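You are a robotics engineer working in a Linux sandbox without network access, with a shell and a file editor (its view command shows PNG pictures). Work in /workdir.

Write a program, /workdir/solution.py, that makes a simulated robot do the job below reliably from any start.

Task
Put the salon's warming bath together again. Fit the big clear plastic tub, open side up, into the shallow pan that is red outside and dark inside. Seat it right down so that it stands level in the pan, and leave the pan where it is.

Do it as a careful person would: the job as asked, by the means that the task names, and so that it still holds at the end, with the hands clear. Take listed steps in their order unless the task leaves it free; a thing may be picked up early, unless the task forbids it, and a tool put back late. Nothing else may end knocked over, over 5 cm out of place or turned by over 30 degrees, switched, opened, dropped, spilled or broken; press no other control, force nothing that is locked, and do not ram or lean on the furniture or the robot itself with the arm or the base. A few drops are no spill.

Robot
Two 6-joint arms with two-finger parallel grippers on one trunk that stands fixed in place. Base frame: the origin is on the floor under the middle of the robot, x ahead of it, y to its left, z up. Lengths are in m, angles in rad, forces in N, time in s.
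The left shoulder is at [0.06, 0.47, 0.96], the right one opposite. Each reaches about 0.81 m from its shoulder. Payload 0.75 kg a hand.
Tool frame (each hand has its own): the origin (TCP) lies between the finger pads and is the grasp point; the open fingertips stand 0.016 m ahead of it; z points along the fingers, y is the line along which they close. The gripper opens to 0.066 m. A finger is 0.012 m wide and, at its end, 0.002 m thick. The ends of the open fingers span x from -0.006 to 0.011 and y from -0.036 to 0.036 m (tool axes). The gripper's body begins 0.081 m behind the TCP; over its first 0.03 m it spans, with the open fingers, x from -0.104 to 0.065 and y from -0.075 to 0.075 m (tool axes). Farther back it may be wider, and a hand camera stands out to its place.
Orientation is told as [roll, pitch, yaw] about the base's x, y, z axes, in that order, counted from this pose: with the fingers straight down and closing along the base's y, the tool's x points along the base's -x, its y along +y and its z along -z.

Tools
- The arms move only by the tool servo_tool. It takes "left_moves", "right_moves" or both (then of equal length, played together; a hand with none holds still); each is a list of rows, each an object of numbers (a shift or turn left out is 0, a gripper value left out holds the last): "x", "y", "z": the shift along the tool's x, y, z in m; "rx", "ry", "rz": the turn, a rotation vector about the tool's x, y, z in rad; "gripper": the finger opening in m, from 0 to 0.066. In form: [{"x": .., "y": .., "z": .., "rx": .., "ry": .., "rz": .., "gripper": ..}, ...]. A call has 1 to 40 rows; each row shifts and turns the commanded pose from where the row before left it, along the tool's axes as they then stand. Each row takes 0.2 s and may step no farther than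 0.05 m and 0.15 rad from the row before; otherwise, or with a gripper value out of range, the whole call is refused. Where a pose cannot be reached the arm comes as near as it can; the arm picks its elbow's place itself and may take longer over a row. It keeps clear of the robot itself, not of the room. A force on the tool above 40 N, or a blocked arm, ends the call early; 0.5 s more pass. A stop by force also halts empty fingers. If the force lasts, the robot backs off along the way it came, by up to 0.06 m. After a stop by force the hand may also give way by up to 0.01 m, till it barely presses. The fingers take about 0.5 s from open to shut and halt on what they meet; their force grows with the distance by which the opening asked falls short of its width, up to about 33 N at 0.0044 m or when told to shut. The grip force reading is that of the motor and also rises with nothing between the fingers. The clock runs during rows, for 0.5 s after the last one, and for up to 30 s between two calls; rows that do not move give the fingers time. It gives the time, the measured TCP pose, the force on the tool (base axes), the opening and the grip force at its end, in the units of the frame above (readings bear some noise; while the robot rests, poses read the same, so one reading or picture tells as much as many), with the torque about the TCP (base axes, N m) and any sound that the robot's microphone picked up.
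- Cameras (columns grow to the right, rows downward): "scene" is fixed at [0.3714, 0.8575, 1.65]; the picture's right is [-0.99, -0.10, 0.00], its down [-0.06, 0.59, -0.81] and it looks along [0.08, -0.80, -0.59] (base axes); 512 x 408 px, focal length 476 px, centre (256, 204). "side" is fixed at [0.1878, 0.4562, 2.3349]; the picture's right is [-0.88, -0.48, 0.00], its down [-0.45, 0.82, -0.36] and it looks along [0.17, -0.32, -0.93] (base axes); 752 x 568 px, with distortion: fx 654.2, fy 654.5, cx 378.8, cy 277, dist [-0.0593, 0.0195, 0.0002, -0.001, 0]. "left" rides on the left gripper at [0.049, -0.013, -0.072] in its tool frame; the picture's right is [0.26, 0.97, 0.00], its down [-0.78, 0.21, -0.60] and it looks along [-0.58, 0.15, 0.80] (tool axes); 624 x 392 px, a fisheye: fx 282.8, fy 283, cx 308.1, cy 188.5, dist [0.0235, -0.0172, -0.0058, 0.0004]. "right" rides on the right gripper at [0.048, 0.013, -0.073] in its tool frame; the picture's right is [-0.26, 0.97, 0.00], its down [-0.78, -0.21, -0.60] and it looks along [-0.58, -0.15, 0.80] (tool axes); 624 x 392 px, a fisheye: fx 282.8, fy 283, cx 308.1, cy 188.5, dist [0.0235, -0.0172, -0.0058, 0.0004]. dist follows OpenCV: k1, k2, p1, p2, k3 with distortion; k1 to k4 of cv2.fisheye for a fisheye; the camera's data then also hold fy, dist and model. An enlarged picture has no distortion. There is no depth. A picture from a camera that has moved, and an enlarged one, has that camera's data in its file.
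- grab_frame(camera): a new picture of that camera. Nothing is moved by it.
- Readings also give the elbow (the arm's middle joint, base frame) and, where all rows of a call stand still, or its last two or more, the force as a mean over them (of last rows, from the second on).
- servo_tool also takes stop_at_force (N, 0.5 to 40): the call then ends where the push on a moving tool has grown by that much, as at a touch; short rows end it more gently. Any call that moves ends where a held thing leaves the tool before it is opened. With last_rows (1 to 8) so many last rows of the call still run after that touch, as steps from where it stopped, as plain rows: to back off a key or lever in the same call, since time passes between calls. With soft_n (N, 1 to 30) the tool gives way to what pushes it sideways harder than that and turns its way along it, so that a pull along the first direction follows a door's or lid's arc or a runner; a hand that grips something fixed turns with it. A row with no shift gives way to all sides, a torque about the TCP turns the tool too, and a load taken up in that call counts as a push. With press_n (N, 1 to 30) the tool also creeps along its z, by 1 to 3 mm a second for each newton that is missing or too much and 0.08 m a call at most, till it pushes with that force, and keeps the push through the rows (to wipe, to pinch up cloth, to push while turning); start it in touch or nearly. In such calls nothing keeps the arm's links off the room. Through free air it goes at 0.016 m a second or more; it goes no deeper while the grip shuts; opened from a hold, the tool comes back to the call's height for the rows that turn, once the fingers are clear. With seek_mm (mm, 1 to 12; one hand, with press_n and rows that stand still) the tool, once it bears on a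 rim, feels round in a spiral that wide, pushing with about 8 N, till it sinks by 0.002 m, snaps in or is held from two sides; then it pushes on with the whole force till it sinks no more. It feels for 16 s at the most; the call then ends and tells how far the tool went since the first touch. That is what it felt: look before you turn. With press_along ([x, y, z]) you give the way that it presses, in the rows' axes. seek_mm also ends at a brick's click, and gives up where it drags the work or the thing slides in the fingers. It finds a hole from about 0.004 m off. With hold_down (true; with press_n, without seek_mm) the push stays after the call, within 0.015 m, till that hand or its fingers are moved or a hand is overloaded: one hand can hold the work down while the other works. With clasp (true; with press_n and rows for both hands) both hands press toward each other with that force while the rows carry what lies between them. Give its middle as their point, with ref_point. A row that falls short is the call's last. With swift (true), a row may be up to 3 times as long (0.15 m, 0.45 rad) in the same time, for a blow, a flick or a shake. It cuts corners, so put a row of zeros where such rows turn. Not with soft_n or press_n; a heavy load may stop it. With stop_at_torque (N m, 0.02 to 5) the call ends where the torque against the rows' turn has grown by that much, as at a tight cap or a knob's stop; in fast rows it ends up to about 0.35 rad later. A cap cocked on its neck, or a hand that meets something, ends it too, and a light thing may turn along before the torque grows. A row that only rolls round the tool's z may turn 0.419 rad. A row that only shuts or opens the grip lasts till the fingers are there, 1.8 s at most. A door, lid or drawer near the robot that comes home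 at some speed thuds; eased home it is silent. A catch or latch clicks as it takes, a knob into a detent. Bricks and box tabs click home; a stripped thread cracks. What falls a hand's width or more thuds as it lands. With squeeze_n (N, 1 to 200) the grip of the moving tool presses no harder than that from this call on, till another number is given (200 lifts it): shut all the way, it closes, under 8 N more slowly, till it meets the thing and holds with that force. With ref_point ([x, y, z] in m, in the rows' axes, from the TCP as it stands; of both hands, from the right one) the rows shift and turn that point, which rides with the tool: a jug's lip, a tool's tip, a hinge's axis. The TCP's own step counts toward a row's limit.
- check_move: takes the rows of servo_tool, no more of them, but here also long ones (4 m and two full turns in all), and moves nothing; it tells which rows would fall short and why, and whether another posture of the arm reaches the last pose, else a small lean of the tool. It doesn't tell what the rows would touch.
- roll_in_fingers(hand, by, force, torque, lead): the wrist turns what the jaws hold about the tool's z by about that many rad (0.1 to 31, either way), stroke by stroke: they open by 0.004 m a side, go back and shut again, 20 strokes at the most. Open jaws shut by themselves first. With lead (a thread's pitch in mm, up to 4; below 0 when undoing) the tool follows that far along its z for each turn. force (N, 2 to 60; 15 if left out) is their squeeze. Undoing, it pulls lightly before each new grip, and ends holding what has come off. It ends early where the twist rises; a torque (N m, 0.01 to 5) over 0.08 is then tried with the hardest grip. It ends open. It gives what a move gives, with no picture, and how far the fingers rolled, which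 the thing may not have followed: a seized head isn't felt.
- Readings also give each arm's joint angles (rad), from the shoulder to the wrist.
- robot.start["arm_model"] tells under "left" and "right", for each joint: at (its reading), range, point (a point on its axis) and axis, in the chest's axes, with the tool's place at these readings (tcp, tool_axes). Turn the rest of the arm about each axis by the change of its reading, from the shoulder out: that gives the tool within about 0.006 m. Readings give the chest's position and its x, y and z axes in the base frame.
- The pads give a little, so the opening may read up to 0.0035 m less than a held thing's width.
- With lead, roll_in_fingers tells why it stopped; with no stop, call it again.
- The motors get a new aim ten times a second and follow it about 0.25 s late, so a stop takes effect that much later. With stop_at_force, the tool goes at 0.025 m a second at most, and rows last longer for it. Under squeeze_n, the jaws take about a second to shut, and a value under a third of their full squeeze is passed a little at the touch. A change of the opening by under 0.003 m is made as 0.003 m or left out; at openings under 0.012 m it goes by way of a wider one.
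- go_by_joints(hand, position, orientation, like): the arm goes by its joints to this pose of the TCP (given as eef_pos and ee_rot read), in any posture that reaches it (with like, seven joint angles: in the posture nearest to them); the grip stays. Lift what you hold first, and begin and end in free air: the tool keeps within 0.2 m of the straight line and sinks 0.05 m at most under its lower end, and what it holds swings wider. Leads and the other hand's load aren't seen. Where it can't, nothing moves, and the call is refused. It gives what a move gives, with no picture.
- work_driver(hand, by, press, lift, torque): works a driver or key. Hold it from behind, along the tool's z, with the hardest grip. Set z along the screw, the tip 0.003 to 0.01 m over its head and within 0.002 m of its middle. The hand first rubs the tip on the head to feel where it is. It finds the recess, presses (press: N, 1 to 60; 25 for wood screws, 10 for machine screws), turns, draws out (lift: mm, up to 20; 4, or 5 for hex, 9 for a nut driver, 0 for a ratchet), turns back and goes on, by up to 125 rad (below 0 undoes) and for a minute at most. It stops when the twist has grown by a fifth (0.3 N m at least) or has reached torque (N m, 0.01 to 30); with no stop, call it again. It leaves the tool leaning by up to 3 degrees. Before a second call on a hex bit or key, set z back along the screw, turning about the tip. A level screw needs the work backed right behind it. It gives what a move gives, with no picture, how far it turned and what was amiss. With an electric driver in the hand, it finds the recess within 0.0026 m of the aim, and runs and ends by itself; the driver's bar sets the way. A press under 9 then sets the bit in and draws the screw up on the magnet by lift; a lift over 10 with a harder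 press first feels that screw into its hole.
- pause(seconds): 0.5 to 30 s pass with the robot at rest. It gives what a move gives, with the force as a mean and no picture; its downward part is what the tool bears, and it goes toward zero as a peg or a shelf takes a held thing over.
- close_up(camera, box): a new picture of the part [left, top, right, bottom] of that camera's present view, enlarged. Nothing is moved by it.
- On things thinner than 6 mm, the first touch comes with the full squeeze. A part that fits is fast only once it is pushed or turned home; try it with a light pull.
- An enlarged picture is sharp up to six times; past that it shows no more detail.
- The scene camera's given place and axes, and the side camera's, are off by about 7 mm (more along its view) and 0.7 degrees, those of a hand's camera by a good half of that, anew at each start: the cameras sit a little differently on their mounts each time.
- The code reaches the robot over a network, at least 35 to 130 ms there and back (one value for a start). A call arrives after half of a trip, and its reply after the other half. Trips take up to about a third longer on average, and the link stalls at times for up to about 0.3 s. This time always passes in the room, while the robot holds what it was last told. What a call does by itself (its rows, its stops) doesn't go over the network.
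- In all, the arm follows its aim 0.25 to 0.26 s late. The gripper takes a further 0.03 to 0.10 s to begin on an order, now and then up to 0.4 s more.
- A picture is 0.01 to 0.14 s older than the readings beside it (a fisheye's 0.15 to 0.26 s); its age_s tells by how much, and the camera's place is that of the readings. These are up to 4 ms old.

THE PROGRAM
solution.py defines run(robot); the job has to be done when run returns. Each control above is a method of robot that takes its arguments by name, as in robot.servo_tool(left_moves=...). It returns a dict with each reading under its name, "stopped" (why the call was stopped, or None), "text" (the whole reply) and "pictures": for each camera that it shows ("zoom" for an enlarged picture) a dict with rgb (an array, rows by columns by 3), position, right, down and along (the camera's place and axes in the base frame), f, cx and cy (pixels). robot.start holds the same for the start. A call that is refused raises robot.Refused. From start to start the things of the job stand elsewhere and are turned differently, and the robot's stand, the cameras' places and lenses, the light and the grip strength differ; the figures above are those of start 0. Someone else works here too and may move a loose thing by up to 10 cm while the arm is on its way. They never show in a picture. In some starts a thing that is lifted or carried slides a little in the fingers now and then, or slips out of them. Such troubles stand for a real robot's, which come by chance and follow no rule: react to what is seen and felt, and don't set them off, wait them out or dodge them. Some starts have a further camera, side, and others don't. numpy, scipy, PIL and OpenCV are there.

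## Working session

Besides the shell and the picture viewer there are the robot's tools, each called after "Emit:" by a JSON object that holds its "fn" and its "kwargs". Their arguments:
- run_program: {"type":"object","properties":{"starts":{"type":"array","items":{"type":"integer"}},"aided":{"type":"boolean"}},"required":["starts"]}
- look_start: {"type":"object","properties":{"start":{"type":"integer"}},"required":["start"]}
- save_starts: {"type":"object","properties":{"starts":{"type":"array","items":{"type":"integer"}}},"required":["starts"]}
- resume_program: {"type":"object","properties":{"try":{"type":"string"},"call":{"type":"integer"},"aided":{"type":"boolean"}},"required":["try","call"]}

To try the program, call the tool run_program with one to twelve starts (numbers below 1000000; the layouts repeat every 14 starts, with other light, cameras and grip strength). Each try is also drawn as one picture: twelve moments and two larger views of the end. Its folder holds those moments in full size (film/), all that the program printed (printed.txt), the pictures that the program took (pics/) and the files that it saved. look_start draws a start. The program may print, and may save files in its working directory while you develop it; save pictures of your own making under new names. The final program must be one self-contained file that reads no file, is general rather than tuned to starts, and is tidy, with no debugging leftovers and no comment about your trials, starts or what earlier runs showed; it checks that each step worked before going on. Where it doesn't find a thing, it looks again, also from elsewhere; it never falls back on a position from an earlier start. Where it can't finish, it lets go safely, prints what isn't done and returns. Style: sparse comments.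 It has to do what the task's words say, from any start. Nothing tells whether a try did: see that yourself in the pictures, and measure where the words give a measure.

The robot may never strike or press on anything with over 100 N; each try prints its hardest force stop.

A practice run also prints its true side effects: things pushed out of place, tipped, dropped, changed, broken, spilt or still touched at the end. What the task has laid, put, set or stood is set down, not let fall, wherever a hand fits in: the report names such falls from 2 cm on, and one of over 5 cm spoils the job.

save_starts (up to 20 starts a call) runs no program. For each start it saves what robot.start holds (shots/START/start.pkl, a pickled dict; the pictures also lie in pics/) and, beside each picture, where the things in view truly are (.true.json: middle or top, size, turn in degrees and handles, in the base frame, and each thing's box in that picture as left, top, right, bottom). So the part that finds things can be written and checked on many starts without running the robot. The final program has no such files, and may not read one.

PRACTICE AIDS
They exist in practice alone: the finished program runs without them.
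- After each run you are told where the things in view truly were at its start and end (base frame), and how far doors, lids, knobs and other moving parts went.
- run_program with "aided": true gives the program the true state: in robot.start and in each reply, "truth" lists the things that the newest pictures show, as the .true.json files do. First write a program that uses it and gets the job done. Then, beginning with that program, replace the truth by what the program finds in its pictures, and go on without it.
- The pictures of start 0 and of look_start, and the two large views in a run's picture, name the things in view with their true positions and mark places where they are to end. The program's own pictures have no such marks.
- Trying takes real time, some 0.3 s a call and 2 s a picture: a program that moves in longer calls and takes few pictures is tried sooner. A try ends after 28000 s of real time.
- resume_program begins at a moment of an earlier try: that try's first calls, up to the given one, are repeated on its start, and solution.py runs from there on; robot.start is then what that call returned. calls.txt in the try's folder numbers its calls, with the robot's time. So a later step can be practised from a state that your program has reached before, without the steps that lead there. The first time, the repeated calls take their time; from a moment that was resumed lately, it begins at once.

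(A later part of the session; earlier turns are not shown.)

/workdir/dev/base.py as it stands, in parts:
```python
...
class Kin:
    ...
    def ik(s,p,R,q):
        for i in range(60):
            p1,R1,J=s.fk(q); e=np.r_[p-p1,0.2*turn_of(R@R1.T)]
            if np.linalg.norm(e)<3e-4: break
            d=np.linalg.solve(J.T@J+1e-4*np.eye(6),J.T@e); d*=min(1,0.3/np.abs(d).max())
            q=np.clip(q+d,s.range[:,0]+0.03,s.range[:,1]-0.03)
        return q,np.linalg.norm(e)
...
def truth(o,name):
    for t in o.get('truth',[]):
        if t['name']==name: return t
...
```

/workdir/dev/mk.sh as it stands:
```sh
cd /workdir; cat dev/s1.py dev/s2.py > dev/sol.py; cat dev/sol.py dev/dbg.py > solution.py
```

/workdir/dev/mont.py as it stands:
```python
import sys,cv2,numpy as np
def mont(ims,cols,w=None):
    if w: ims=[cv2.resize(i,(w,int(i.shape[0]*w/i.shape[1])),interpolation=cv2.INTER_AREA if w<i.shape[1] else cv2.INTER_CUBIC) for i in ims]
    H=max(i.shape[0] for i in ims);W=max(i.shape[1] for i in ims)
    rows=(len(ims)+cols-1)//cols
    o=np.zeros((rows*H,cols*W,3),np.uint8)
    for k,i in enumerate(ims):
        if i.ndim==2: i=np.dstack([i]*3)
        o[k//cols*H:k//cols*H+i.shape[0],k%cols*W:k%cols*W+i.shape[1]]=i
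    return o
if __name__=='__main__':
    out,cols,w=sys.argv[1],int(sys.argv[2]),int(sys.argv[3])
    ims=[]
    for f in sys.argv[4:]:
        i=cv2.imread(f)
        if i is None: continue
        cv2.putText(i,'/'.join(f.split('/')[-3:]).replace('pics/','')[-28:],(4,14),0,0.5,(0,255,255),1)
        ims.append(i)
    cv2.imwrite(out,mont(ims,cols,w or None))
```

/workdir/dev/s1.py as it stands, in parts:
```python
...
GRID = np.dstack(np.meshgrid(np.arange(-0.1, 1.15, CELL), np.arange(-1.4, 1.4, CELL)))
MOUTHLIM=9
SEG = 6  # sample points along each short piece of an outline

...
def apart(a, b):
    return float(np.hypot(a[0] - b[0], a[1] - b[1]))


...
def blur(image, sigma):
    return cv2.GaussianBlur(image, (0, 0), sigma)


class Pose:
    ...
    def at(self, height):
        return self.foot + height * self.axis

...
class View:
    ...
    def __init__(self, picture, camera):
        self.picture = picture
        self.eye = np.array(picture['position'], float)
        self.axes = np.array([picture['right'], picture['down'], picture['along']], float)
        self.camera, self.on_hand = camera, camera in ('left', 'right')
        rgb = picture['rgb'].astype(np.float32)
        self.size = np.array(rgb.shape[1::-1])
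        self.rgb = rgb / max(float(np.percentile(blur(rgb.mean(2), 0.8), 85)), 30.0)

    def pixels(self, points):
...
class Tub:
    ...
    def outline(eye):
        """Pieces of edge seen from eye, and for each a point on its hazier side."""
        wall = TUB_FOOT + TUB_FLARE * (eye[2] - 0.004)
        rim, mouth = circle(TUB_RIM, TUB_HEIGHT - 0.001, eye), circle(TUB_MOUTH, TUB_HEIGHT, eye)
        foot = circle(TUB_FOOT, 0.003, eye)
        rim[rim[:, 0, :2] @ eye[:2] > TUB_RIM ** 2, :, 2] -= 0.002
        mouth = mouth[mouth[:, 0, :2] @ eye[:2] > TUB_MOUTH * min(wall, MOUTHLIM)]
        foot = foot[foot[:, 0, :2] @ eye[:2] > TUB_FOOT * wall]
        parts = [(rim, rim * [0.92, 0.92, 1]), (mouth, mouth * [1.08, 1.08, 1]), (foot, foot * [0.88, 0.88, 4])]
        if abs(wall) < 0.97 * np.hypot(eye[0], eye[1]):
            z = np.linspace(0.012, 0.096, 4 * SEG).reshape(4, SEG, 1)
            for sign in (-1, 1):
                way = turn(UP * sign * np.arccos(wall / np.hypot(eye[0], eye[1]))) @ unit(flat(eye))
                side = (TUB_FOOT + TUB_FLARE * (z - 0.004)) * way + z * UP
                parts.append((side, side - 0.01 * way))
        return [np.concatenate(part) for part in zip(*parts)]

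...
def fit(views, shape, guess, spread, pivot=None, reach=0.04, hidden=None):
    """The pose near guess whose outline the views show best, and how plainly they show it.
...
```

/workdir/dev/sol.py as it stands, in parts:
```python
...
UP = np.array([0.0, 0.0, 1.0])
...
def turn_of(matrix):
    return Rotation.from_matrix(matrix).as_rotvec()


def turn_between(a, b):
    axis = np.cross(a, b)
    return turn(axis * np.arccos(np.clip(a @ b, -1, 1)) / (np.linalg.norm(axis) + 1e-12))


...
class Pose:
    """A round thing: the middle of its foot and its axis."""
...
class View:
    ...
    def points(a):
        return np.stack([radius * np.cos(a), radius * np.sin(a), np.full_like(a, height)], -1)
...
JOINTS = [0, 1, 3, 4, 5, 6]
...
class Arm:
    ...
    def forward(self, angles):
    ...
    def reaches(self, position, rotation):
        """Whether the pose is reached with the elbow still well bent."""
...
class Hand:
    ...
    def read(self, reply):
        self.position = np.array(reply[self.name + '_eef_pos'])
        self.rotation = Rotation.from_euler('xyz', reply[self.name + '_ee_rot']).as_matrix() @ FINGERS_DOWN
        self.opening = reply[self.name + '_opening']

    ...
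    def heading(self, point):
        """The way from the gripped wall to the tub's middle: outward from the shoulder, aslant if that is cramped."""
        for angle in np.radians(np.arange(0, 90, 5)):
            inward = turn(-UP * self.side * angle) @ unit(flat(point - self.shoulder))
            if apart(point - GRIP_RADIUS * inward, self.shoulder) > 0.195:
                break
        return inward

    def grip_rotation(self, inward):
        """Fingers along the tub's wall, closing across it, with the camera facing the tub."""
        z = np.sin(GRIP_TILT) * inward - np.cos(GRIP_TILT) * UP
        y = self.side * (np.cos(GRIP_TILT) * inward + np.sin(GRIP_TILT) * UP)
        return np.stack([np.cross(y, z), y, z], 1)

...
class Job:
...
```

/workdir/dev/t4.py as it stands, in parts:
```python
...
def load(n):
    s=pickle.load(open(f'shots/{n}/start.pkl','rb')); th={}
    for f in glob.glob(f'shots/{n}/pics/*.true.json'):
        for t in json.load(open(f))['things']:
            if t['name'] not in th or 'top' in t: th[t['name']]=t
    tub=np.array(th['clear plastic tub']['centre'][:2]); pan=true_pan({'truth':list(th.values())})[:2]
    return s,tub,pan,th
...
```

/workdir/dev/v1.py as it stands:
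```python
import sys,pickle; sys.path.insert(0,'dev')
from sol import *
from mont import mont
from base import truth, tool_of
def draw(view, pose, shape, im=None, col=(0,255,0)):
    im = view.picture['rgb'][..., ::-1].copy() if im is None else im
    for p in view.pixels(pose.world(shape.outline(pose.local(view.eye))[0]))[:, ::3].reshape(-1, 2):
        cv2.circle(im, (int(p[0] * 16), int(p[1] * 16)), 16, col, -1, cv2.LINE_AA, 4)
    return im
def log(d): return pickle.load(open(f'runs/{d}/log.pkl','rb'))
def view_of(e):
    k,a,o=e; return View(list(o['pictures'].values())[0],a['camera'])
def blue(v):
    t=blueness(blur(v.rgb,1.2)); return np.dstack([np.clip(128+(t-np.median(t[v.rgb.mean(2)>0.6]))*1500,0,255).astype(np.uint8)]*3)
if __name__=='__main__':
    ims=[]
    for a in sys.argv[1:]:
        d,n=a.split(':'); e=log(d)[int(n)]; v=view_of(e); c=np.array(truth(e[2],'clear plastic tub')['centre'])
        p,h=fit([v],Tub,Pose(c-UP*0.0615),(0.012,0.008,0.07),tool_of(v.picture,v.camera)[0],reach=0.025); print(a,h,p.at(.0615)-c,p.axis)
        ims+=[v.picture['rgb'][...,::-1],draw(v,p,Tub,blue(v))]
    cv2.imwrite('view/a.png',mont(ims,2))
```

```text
start 110: the program ran to its end; ended at 81 s after 60 calls; force stops 0; side effects: none; picture: runs/008_start110/film.png
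truly, at the start (base frame, m): clear plastic tub middle [0.381, 0.257, 0.966], turned 102.0 degrees; red pan top [0.725, -0.26, 0.909], turned -92.0 degrees; blonde wig middle [0.673, 0.199, 1.031], turned -105.0 degrees
truly, at the end (base frame, m): clear plastic tub middle [0.73, -0.259, 0.97], turned 43.0 degrees; red pan top [0.725, -0.26, 0.909], turned -92.0 degrees; blonde wig middle [0.673, 0.199, 1.031], turned -105.0 degrees; black tint brush middle [0.569, 0.475, 0.908], turned -86.0 degrees
truly, parts that move: top perm drawer slides from 0 (shut) to 352 (open) mm: 0 at the start, 0 to 0 on the way, 0 at the end; sea kelp wash flip cap turns from 0 (shut) to 130 (open) degrees: -0 at the start, -0 to -0 on the way, -0 at the end; white cabinet drawer slides from 0 (shut) to 240 (open) mm: 0 at the start, 0 to 0 on the way, 0 at the end
0.944
      go right [0.291 0.04  1.042] err [ 1.  0. -1.] [0. 0. 0.] tilt 26 open 0.066 F [1.4, 4.7, 6.7] el 1.131
   #29 fit Tub right 3.4 at [ 337.  139. 1004.] d [ 3.  2. -3.] axis [-0.5 -0.7] TRUE [ 339.  141. 1010.] tilt 2 foot 0.944
#30 let_go left 
      go left [0.231 0.256 1.146] err [ 2. -2. -7.] [1. 1. 0.] tilt 26 open 0.066 F [2.1, -0.6, -8.9] el 1.866
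      go left [0.38 0.47 1.21] err [-2.  4.  5.] [-1. -0. -0.] tilt 12 open 0.066 F [-11.1, -1.3, -14.7] el 1.216
   #35 fit Tub right 2.8 at [ 334.  137. 1008.] d [0. 1. 3.] axis [-3.  -3.2] TRUE [ 335.  141. 1012.] tilt 6 foot 0.934
#35 carry  
      go right [0.294 0.037 1.112] err [-1. -3. -1.] [-0. -0. -0.] tilt 25 open 0.006 F [-11.1, -21.1, -14.2] el 0.834
      go right [ 0.602 -0.304  1.088] err [1. 0. 1.] [ 0. -0. -0.] tilt 25 open 0.006 F [-9.1, -2.1, -2.8] el 0.841
#38 lower  
      go left [0.392 0.291 1.256] err [ 1.  2. -2.] [1. 1. 1.] tilt 39 open 0.066 F [-10.2, 3.6, -13.0] el 1.239
   #43 fit Pan right 1.7 at [ 717. -258.  946.] d [-9.  3. -3.] axis [ 2.5 -0.2] 
   #43 fit Tub scene+left 3.6 at [ 702. -278. 1069.] d [ -2. -10.   6.] axis [-5.6  1.1] TRUE [ 705. -273. 1069.] tilt 5 foot 0.992
      go right [ 0.625 -0.29   1.024] err [1. 0. 1.] [ 0.  0. -0.] tilt 22 open 0.006 F [-4.8, -0.4, 0.6] el 0.785
   #48 fit Pan scene 2.8 at [ 724. -264.  954.] d [0. 1. 6.] axis [-0.1  0.3] 
   #48 fit Pan right 1.5 at [ 720. -256.  944.] d [-4.  8. -5.] axis [ 1.4 -0.6] 
   #48 fit Tub scene+left 4.9 at [ 723. -263.  998.] d [0. 1. 1.] axis [-0.7 -1.5] TRUE [ 726. -259.  998.] tilt 1 foot 0.933
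      go right [ 0.627 -0.29   0.997] err [ 2. -0.  2.] [ 0. -1. -0.] tilt 21 open 0.006 F [22.3, 5.7, 16.8] el 0.857
   #53 fit Pan scene 2.8 at [ 723. -264.  956.] d [-1. -1.  8.] axis [0.1 0.1] 
   #53 fit Pan right 1.4 at [ 721. -258.  944.] d [-3.  6. -4.] axis [ 2.1 -0.4] 
   #53 fit Tub scene+left 4.6 at [ 726. -264.  971.] d [ 0. -0.  0.] axis [-1.  -0.3] TRUE [ 729. -260.  971.] tilt 1 foot 0.907
#53 let_go right 
      go right [ 0.595 -0.309  1.101] err [-0. -1.  3.] [-0.  0. -0.] tilt 21 open 0.066 F [19.8, 5.8, 6.6] el 0.663
   #59 fit Pan right 2.1 at [ 718. -256.  948.] d [-5.  8. -1.] axis [ 2.3 -1.4] 
   #59 fit Tub scene+left+right 5.4 at [ 727. -265.  971.] d [ 4. -0.  0.] axis [-0.7 -0.4] TRUE [ 730. -259.  970.] tilt 0 foot 0.909
      go right [ 0.38 -0.47  1.21] err [-4. -3.  7.] [ 1. -2.  0.] tilt 13 open 0.066 F [13.6, 0.6, 12.8] el 1.236
The tub stands level in the pan.

start 111: the program ran to its end; ended at 88 s after 66 calls; force stops 0; side effects: none; picture: runs/008_start111/film.png
truly, at the start (base frame, m): clear plastic tub middle [0.392, 0.311, 0.966], turned 101.0 degrees; red pan top [0.699, -0.173, 0.909], turned -92.0 degrees
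truly, at the end (base frame, m): clear plastic tub middle [0.703, -0.173, 0.97], turned 52.0 degrees; red pan top [0.699, -0.173, 0.909], turned -92.0 degrees; blonde wig middle [0.673, 0.299, 1.031], turned -105.0 degrees; black tint brush middle [0.569, 0.575, 0.908], turned -86.0 degrees
truly, parts that move: top perm drawer slides from 0 (shut) to 352 (open) mm: 0 at the start, 0 to 0 on the way, 0 at the end; second perm drawer slides from 0 (shut) to 352 (open) mm: 0 at the start, 0 to 0 on the way, 0 at the end; sea kelp wash flip cap turns from 0 (shut) to 130 (open) degrees: -0 at the start, -0 to -0 on the way, -0 at the end; white cabinet drawer slides from 0 (shut) to 240 (open) mm: 0 at the start, 0 to 0 on the way, 0 at the end
066 F [-0.7, -2.9, 3.0] el 0.949
   #31 fit Tub right 3.5 at [375. 131. 997.] d [ 0.  1. -1.] axis [-1.2  1.9] TRUE [ 371.  141. 1008.] tilt 1 foot 0.945
      go right [0.325 0.039 1.035] err [-0. -0. -3.] [-0.  0. -0.] tilt 24 open 0.066 F [0.3, 1.6, 3.2] el 1.016
   #35 fit Tub right 3.0 at [375. 135. 997.] d [-0.  5. -1.] axis [-1.7  1.2] TRUE [ 371.  141. 1008.] tilt 1 foot 0.945
#36 let_go left 
      go left [0.255 0.239 1.142] err [ 1. -3. -5.] [ 1.  1. -0.] tilt 26 open 0.0658 F [3.2, -0.3, -8.9] el 1.806
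      go left [0.38 0.47 1.21] err [-4.  3.  4.] [-2. -1. -0.] tilt 12 open 0.0658 F [-9.5, -1.7, -12.0] el 1.229
   #41 fit Tub right 2.3 at [376. 133. 996.] d [-0.  3.  1.] axis [-2.2 -1. ] TRUE [ 370.  139. 1008.] tilt 3 foot 0.937
#41 carry  
      go right [0.322 0.031 1.116] err [ 1. -0.  4.] [ 0.  0. -0.] tilt 29 open 0.0065 F [4.2, 9.5, -2.9] el 0.827
      go right [ 0.586 -0.223  1.092] err [ 2. -1.  2.] [ 0. -0. -0.] tilt 28 open 0.0065 F [-22.1, -11.4, -12.9] el 0.799
#45 lower  
      go left [0.4   0.31  1.253] err [ 2.  5. -3.] [0. 0. 1.] tilt 38 open 0.0658 F [-10.4, 3.1, -10.2] el 1.223
   #50 fit Pan right 1.5 at [ 695. -178.  940.] d [-15. -11.  -8.] axis [0.9 1.4] 
   #50 fit Tub scene+left 3.8 at [ 690. -168. 1079.] d [ 2. 12. 12.] axis [-6.3 -5. ] TRUE [ 685. -177. 1079.] tilt 8 foot 0.996
      go right [ 0.604 -0.221  1.025] err [-0.  1.  2.] [ 0.  0. -0.] tilt 22 open 0.0065 F [-10.3, -4.1, -1.3] el 0.787
   #54 fit Pan right 1.4 at [ 696. -177.  942.] d [ -9. -13.  -6.] axis [1.  1.4] 
   #54 fit Tub scene+left 4.2 at [ 701. -162. 1001.] d [-2.  3.  2.] axis [-1.3 -1.2] TRUE [ 697. -174. 1000.] tilt 2 foot 0.932
      go right [ 0.607 -0.22   0.998] err [2. 0. 4.] [ 0. -1.  0.] tilt 21 open 0.0065 F [-9.7, -5.2, 0.8] el 0.815
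   #59 fit Pan right 1.4 at [ 696. -177.  943.] d [ -8. -15.  -5.] axis [1.5 1.7] 
   #59 fit Tub scene+left 3.6 at [ 707. -162.  973.] d [ 1. -0. -0.] axis [-2.2 -0.4] TRUE [ 702. -173.  973.] tilt 2 foot 0.907
#59 let_go right 
      go right [ 0.571 -0.233  1.105] err [-1.  1. -1.] [-0.  0.  0.] tilt 21 open 0.066 F [4.5, 1.3, -5.3] el 0.639
   #65 fit Pan right 2.1 at [ 695. -179.  942.] d [ -9. -17.  -7.] axis [1.3 1.7] 
   #65 fit Tub scene+left+right 4.3 at [ 706. -160.  971.] d [2. 2. 0.] axis [-0.9 -1.1] TRUE [ 703. -173.  970.] tilt 0 foot 0.909
      go right [ 0.38 -0.47  1.21] err [-4. -5.  3.] [ 1. -1.  1.] tilt 13 open 0.066 F [7.6, 1.3, 1.5] el 1.248
The tub stands level in the pan.
```

```bash
cd /workdir; grep -H -B3 -A3 -E "Trying|STOPPED" runs/008*/printed.txt | cut -c6-175; head -16 runs/008_start108/printed.txt | cut -c1-150; python3 - <<'E'
import sys; sys.path.insert(0,'dev')
from v1 import *
ims=[]
for d,ns in (('008_start98',(38,44)),('008_start106',(40,46))):
    L=log(d)
    for n in ns:
        e=L[n]; print(e[0],e[1]); ims.append(view_of(e).picture['rgb'][...,::-1])
cv2.imwrite('view/a.png',mont(ims,4,400))
E
```

```text
008_start100/printed.txt-   #5 fit Tub left 1.0 at [402. 290. 982.] d [17. -7. 14.] axis [-3.2  0.5] TRUE [452. 258. 966.] tilt 0 foot 0.905
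008_start100/printed.txt-#5 let_go left 
008_start100/printed.txt-      go left [0.218 0.374 1.161] err [ 4. -1. -9.] [ 1.  1. -0.] tilt 25 open 0.0659 F [3.0, 1.3, -9.4] el 1.943
008_start100/printed.txt:Trying again: the tub is no longer where it was
008_start100/printed.txt-   #10 search Tub 6.0 [0.438 0.257 0.905] TRUE [452. 258. 966.] tilt 0 foot 0.905
008_start100/printed.txt-#10 pick  left
008_start100/printed.txt-      go left [0.303 0.333 1.11 ] err [0. 0. 2.] [-0. -0.  0.] tilt 25 open 0.0659 F [1.0, 1.6, 8.7] el 1.958

008_start107/printed.txt-   #4 fit Tub left 1.1 at [364. 277. 974.] d [  1. -17.   6.] axis [-0.6  2.6] TRUE [390. 234. 966.] tilt 0 foot 0.905
008_start107/printed.txt-#4 let_go left 
008_start107/printed.txt-      go left [0.205 0.389 1.163] err [-0. -0. -2.] [ 0.  1. -0.] tilt 25 open 0.066 F [1.2, -4.2, -9.3] el 1.939
008_start107/printed.txt:Trying again: the tub is no longer where it was
008_start107/printed.txt-   #10 search Tub 8.1 [0.391 0.235 0.905] TRUE [390. 234. 966.] tilt 0 foot 0.905
008_start107/printed.txt-#10 pick  left
008_start107/printed.txt-      go left [0.264 0.325 1.11 ] err [ 0. -1.  1.] [-0. -0. -0.] tilt 25 open 0.066 F [-0.3, -1.1, 5.6] el 2.019

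008_start111/printed.txt-   #5 fit Tub left 0.8 at [421. 315. 979.] d [23. -3.  6.] axis [-2.   1.2] TRUE [432. 256. 966.] tilt 0 foot 0.905
008_start111/printed.txt-#5 let_go left 
008_start111/printed.txt-      go left [0.228 0.386 1.167] err [ 5. -1. -9.] [0. 1. 0.] tilt 25 open 0.066 F [3.7, 0.1, -7.1] el 1.918
008_start111/printed.txt:Trying again: the tub is no longer where it was
008_start111/printed.txt-   #10 search Tub 7.4 [0.439 0.259 0.905] TRUE [432. 256. 966.] tilt 0 foot 0.905
008_start111/printed.txt-#10 pick  left
008_start111/printed.txt-      go left [0.302 0.335 1.109] err [-0. -0.  0.] [ 0. -0.  0.] tilt 26 open 0.066 F [-0.3, 0.3, 5.7] el 1.986
   #None search Pan 11.1 [ 0.721 -0.165  0.905] 
   #None search Tub 8.2 [0.38  0.285 0.905] TRUE [381. 288. 966.] tilt 0 foot 0.905
#None pick  left
      go left [0.246 0.362 1.11 ] err [-1.  1.  0.] [-0. -0. -0.] tilt 25 open 0.0661 F [4.8, -3.9, 6.6] el 2.089
   #2 fit Tub left 3.5 at [377. 278. 970.] d [-3. -6.  4.] axis [-0.9  3. ] TRUE [381. 288. 966.] tilt 0 foot 0.905
      go left [0.261 0.353 1.062] err [-0.  1.  0.] [-0. -0.  0.] tilt 28 open 0.0661 F [-0.8, 1.4, 8.0] el 2.255
   #5 fit Tub left 3.4 at [379. 282. 970.] d [ 3.  3. -0.] axis [-1.5  1.5] TRUE [381. 288. 966.] tilt 0 foot 0.905
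      go left [0.288 0.336 1.003] err [ 1. -1. -0.] [-0.  1.  0.] tilt 27 open 0.0661 F [0.8, 2.4, 7.6] el 2.368
   #7 fit Tub left 3.1 at [377. 284. 970.] d [-2.  3.  0.] axis [0.  3.2] TRUE [381. 288. 966.] tilt 0 foot 0.905
      go left [0.291 0.332 1.044] err [0. 0. 0.] [0. 0. 0.] tilt 24 open 0.0042 F [-7.3, 5.6, -9.3] el 2.206
   #11 fit Tub left 2.6 at [ 383.  279. 1008.] d [ 2. -2. -2.] axis [1.  1.2] TRUE [ 382.  282. 1010.] tilt 3 foot 0.94
#11 hand_over  
      go left [0.241 0.254 1.032] err [ 2. -1.  0.] [1. 0. 0.] tilt 38 open 0.0042 F [8.3, -7.9, 5.9] el 2.374
   #13 fit Tub left 2.4 at [ 311.  171. 1027.] d [-5.  2.  4.] axis [-10.6   9.9] TRUE [ 315.  171. 1023.] tilt 14 foot 0.921
      go right [0.219 0.038 1.171] err [ 1. -1.  4.] [ 0. -0.  0.] tilt 35 open 0.0661 F [4.7, 22.3, 12.1] el 0.826
   #17 fit Tub right 4.0 at [ 317.  157. 1017.] d [  6. -14. -10.] axis [-9.9  8.2] TRUE [ 314.  172. 1021.] tilt 14 foot 0.92
close_up {'camera': 'left', 'box': [191, 85, 329, 211]}
close_up {'camera': 'left', 'box': [189, 84, 327, 211]}
close_up {'camera': 'left', 'box': [186, 79, 332, 214]}
close_up {'camera': 'left', 'box': [183, 79, 329, 214]}
```

View /workdir/view/a.png

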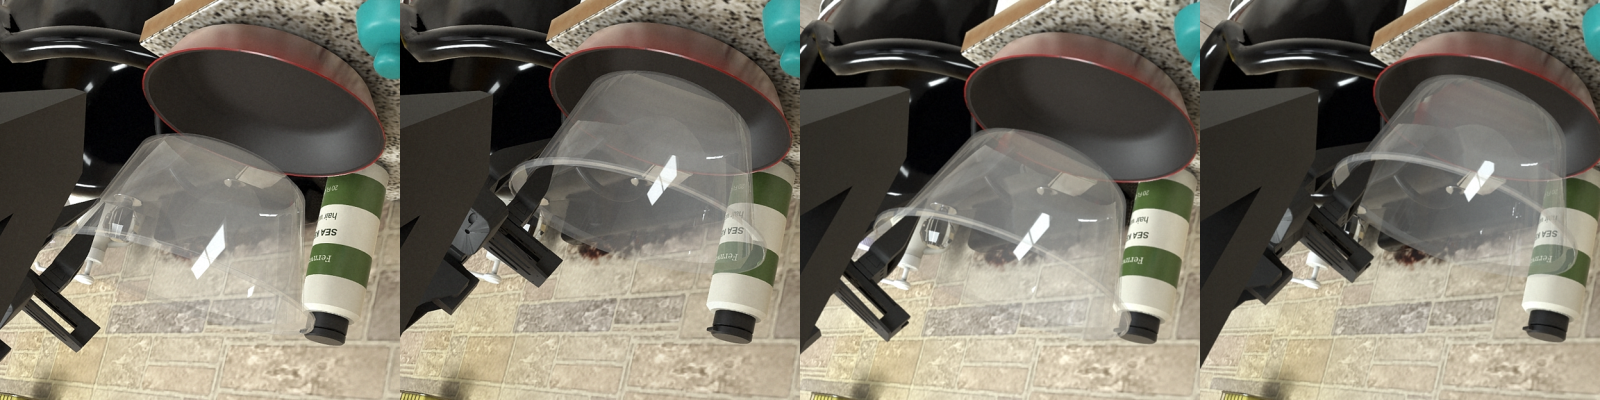

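```bash
cd /workdir; cat > dev/k3.py <<'E'
import sys,pickle,time; sys.path.insert(0,'dev')
from sol import *
np.set_printoptions(suppress=True,linewidth=200,precision=3)
L_=pickle.load(open('runs/008_start108/log.pkl','rb'))
class R: start=L_[0][2]
j=Job(R); L,Rr=j.hands
L.read(L_[10][2]); L.tub=Pose(np.array([.383,.279,1.008])-0.0615*UP,[0.017,0.021,1])
spot=np.array([0.326,0.156,0.945]); inw=L.heading(spot); rot=L.grip_rotation(inw); rot=turn_between(rot@L.held.axis,UP)@rot; p=spot-rot@L.held.foot
import base
k=base.Kin(R.start,'left'); q0=np.array(L_[10][2]['left_joint angles'])[JOINTS]
print(q0,k.ik(p,rot,q0),L.arm.reaches(p+0.012*UP,rot), L.arm.home)
A=L.arm; heading=p-A.points[1]; spin=np.sign(A.axes[0,2]); angles=np.array([spin*np.arctan2(heading[1],heading[0]),0,1.5,0,1.4,-1.57*spin])
for i in range(30):
    tcp,tool,J=A.forward(angles); e=np.r_[p-tcp,0.2*turn_of(rot@tool.T)]; print(angles,np.linalg.norm(e))
    if np.linalg.norm(e)<5e-4: break
    st=np.linalg.solve(J.T@J+1e-4*np.eye(6),J.T@e); st*=min(1,0.3/abs(st).max()); angles=np.clip(angles+st,A.limits[:,0]+.03,A.limits[:,1]-.03)
E
python3 dev/k3.py
```

```text
[ 0.532 -0.576  2.206  0.005  1.084 -1.573] (array([ 0.897, -0.45 ,  2.13 , -0.036,  1.031, -1.534]), np.float64(1.5983138869682415e-05)) True [1.041 0.271 0.831 0.    2.052 1.04 ]
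[0.877 0.    1.5   0.    1.4   1.57 ] 0.6375556529111179
[ 0.895 -0.034  1.556 -0.036  1.382  1.27 ] 0.5714632000563029
[ 0.914 -0.074  1.62  -0.073  1.353  0.97 ] 0.5046688515208737
[ 0.933 -0.119  1.69  -0.109  1.315  0.67 ] 0.4375636337005911
[ 0.949 -0.169  1.765 -0.139  1.268  0.37 ] 0.3707500862364702
[ 0.962 -0.222  1.841 -0.16   1.216  0.07 ] 0.30502866669586276
[ 0.967 -0.275  1.915 -0.169  1.163 -0.23 ] 0.2412879543348031
[ 0.965 -0.325  1.982 -0.164  1.114 -0.53 ] 0.18031037748901452
[ 0.955 -0.372  2.04  -0.143  1.072 -0.83 ] 0.12257010614424461
[ 0.937 -0.412  2.088 -0.107  1.041 -1.13 ] 0.0681247174648729
[ 0.911 -0.444  2.124 -0.058  1.026 -1.43 ] 0.01670001037042643
[ 0.898 -0.45   2.13  -0.037  1.031 -1.533] 0.0002106051211310334
```

```bash
cd /workdir; cat > dev/t10.py <<'E'
import sys,glob; sys.path.insert(0,'dev')
from v1 import *
np.set_printoptions(suppress=True,linewidth=200,precision=2)
rng=np.random.default_rng(0); R={}
for d in sorted(glob.glob(sys.argv[1])):
    L=log(d[5:]); last=None
    for n,e in enumerate(L):
        if e[0]=='servo_tool': last=e[2]
        if e[0]!='grab_frame' or e[1]['camera'] not in('left','right') or last is None: continue
        t=truth(e[2],'clear plastic tub'); cam=e[1]['camera']
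        if not t: continue
        c=np.array(t['centre']); tcp=np.array(last[cam+'_eef_pos'])
        if apart(c,tcp)>0.2 or c[0]>0.6 or c[1]<-0.5: continue
        h=tcp[2]-c[2]; kind='held' if last[cam+'_opening']<0.02 else 'grasp' if h<0.065 else 'p4' if h<0.12 else 'p9'
        v=view_of(e); p,s=fit([v],Tub,Pose(c-UP*0.0615),(0.02,0.01,0.08),tcp)
        sp,reach={'held':((0.008,0.006,0.1),0.025),'grasp':((0.004,0.003,0.02),0.012),'p4':((0.012,0.005,0.03),0.024),'p9':((0.025,0.008,0.06),0.05)}[kind]
        q,s2=fit([v],Tub,Pose(p.foot+rng.normal(0,0.003,3),p.axis),sp,tcp,reach=reach)
        r=R.setdefault(kind,([],[])); r[0].append((round(s2,2),d[9:]+':%d'%n))
        for i in range(3):
            a=rng.uniform(0,6.3); off=rng.uniform(0.04,0.1)
            q,s=fit([v],Tub,Pose(p.foot+off*np.array([np.cos(a),np.sin(a),0]),p.axis),sp,tcp,reach=reach)
            if apart(q.at(.12),p.at(.12))>0.02: r[1].append(s)
for k,(T,F) in R.items():
    T.sort(); F=np.sort(F)[::-1]; print(k,len(T),'true',T[:4],'med',T[len(T)//2][0],'| false',len(F),F[:6],'med %.2f'%np.median(F))
E
python3 dev/t10.py 'runs/008*'
```

```text
p9 34 true [(2.31, 'start99:3'), (2.46, 'start107:2'), (2.61, 'start107:13'), (2.66, 'start100:2')] med 3.16 | false 43 [1.55 1.5  1.48 1.45 1.37 1.34] med 1.08
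p4 25 true [(2.1, 'start99:6'), (2.66, 'start110:7'), (2.87, 'start109:23'), (2.94, 'start106:22')] med 3.47 | false 67 [1.8  1.64 1.48 1.46 1.32 1.31] med 0.88
grasp 23 true [(2.05, 'start99:8'), (2.29, 'start100:33'), (2.49, 'start106:26'), (2.73, 'start105:27')] med 3.03 | false 69 [1.75 1.57 1.42 1.41 1.4  1.35] med 0.78
held 34 true [(1.61, 'start106:16'), (1.67, 'start108:13'), (1.7, 'start99:11'), (1.78, 'start106:32')] med 2.42 | false 100 [1.92 1.87 1.86 1.67 1.59 1.59] med 1.10
```

```bash
cd /workdir; python3 dev/v1.py 008_start99:6 008_start106:16 008_start100:33
```

```text
008_start99:6 2.1431314119429663 [-0.00071183 -0.00771478  0.00798886] [ 0.00195051 -0.06516305  0.99787272]
008_start106:16 1.7563022530032295 [ 0.01304243  0.01008793 -0.00587454] [0.05391608 0.02676301 0.99818675]
008_start100:33 2.445592376026245 [-0.00639776  0.00335365  0.00308126] [ 0.09078535 -0.06009581  0.99405559]
```

View /workdir/view/a.png

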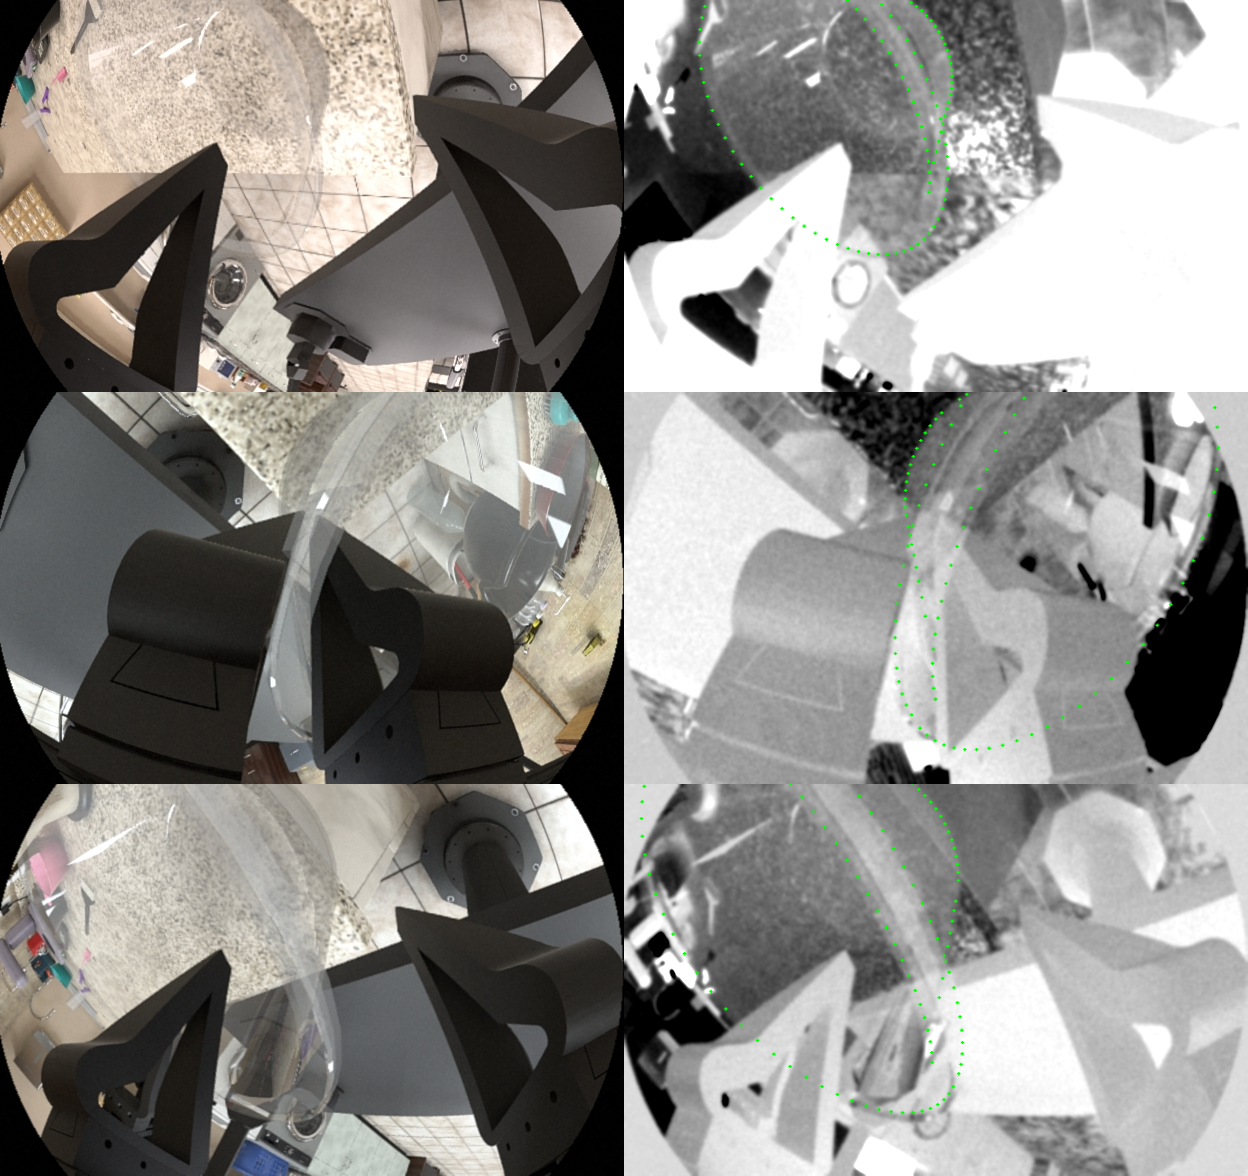

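```bash
cd /workdir; python3 - <<'E'
s=open('dev/s1.py').read()
s=s.replace("""        self.rgb = rgb / max(float(np.percentile(blur(rgb.mean(2), 0.8), 85)), 30.0)
""","""        white = max(float(np.percentile(blur(rgb.mean(2), 0.8), 85)), 30.0)
        burnt = rgb[..., 0] > 251
        light = rgb[~burnt & (rgb.mean(2) > 0.7 * white)]
        if len(light):  # burnt-out pixels would pass for bluish ones
            rgb[burnt] = rgb[burnt][:, 2:] + np.percentile(light - light[:, 2:], 70, axis=0)
        self.rgb = rgb / white
""").replace("TUB_MOUTH * min(wall, MOUTHLIM)","TUB_MOUTH * wall").replace("MOUTHLIM=9\n","")
open('dev/s1.py','w').write(s)
E
sh dev/mk.sh; python3 dev/t10.py 'runs/008*'
```

```text
p9 34 true [(2.49, 'start107:2'), (2.56, 'start107:13'), (2.63, 'start99:3'), (2.66, 'start100:2')] med 3.16 | false 38 [1.55 1.51 1.5  1.46 1.45 1.25] med 1.10
p4 25 true [(2.66, 'start110:7'), (2.85, 'start99:6'), (2.87, 'start109:23'), (2.94, 'start106:22')] med 3.42 | false 67 [1.64 1.59 1.53 1.47 1.31 1.31] med 0.83
grasp 23 true [(2.16, 'start100:33'), (2.48, 'start106:26'), (2.53, 'start104:26'), (2.66, 'start105:27')] med 3.07 | false 69 [1.53 1.39 1.35 1.34 1.33 1.32] med 0.73
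held 34 true [(1.5, 'start106:16'), (1.74, 'start108:13'), (1.74, 'start99:11'), (1.79, 'start109:13')] med 2.47 | false 99 [1.9  1.87 1.67 1.59 1.58 1.57] med 1.12
```

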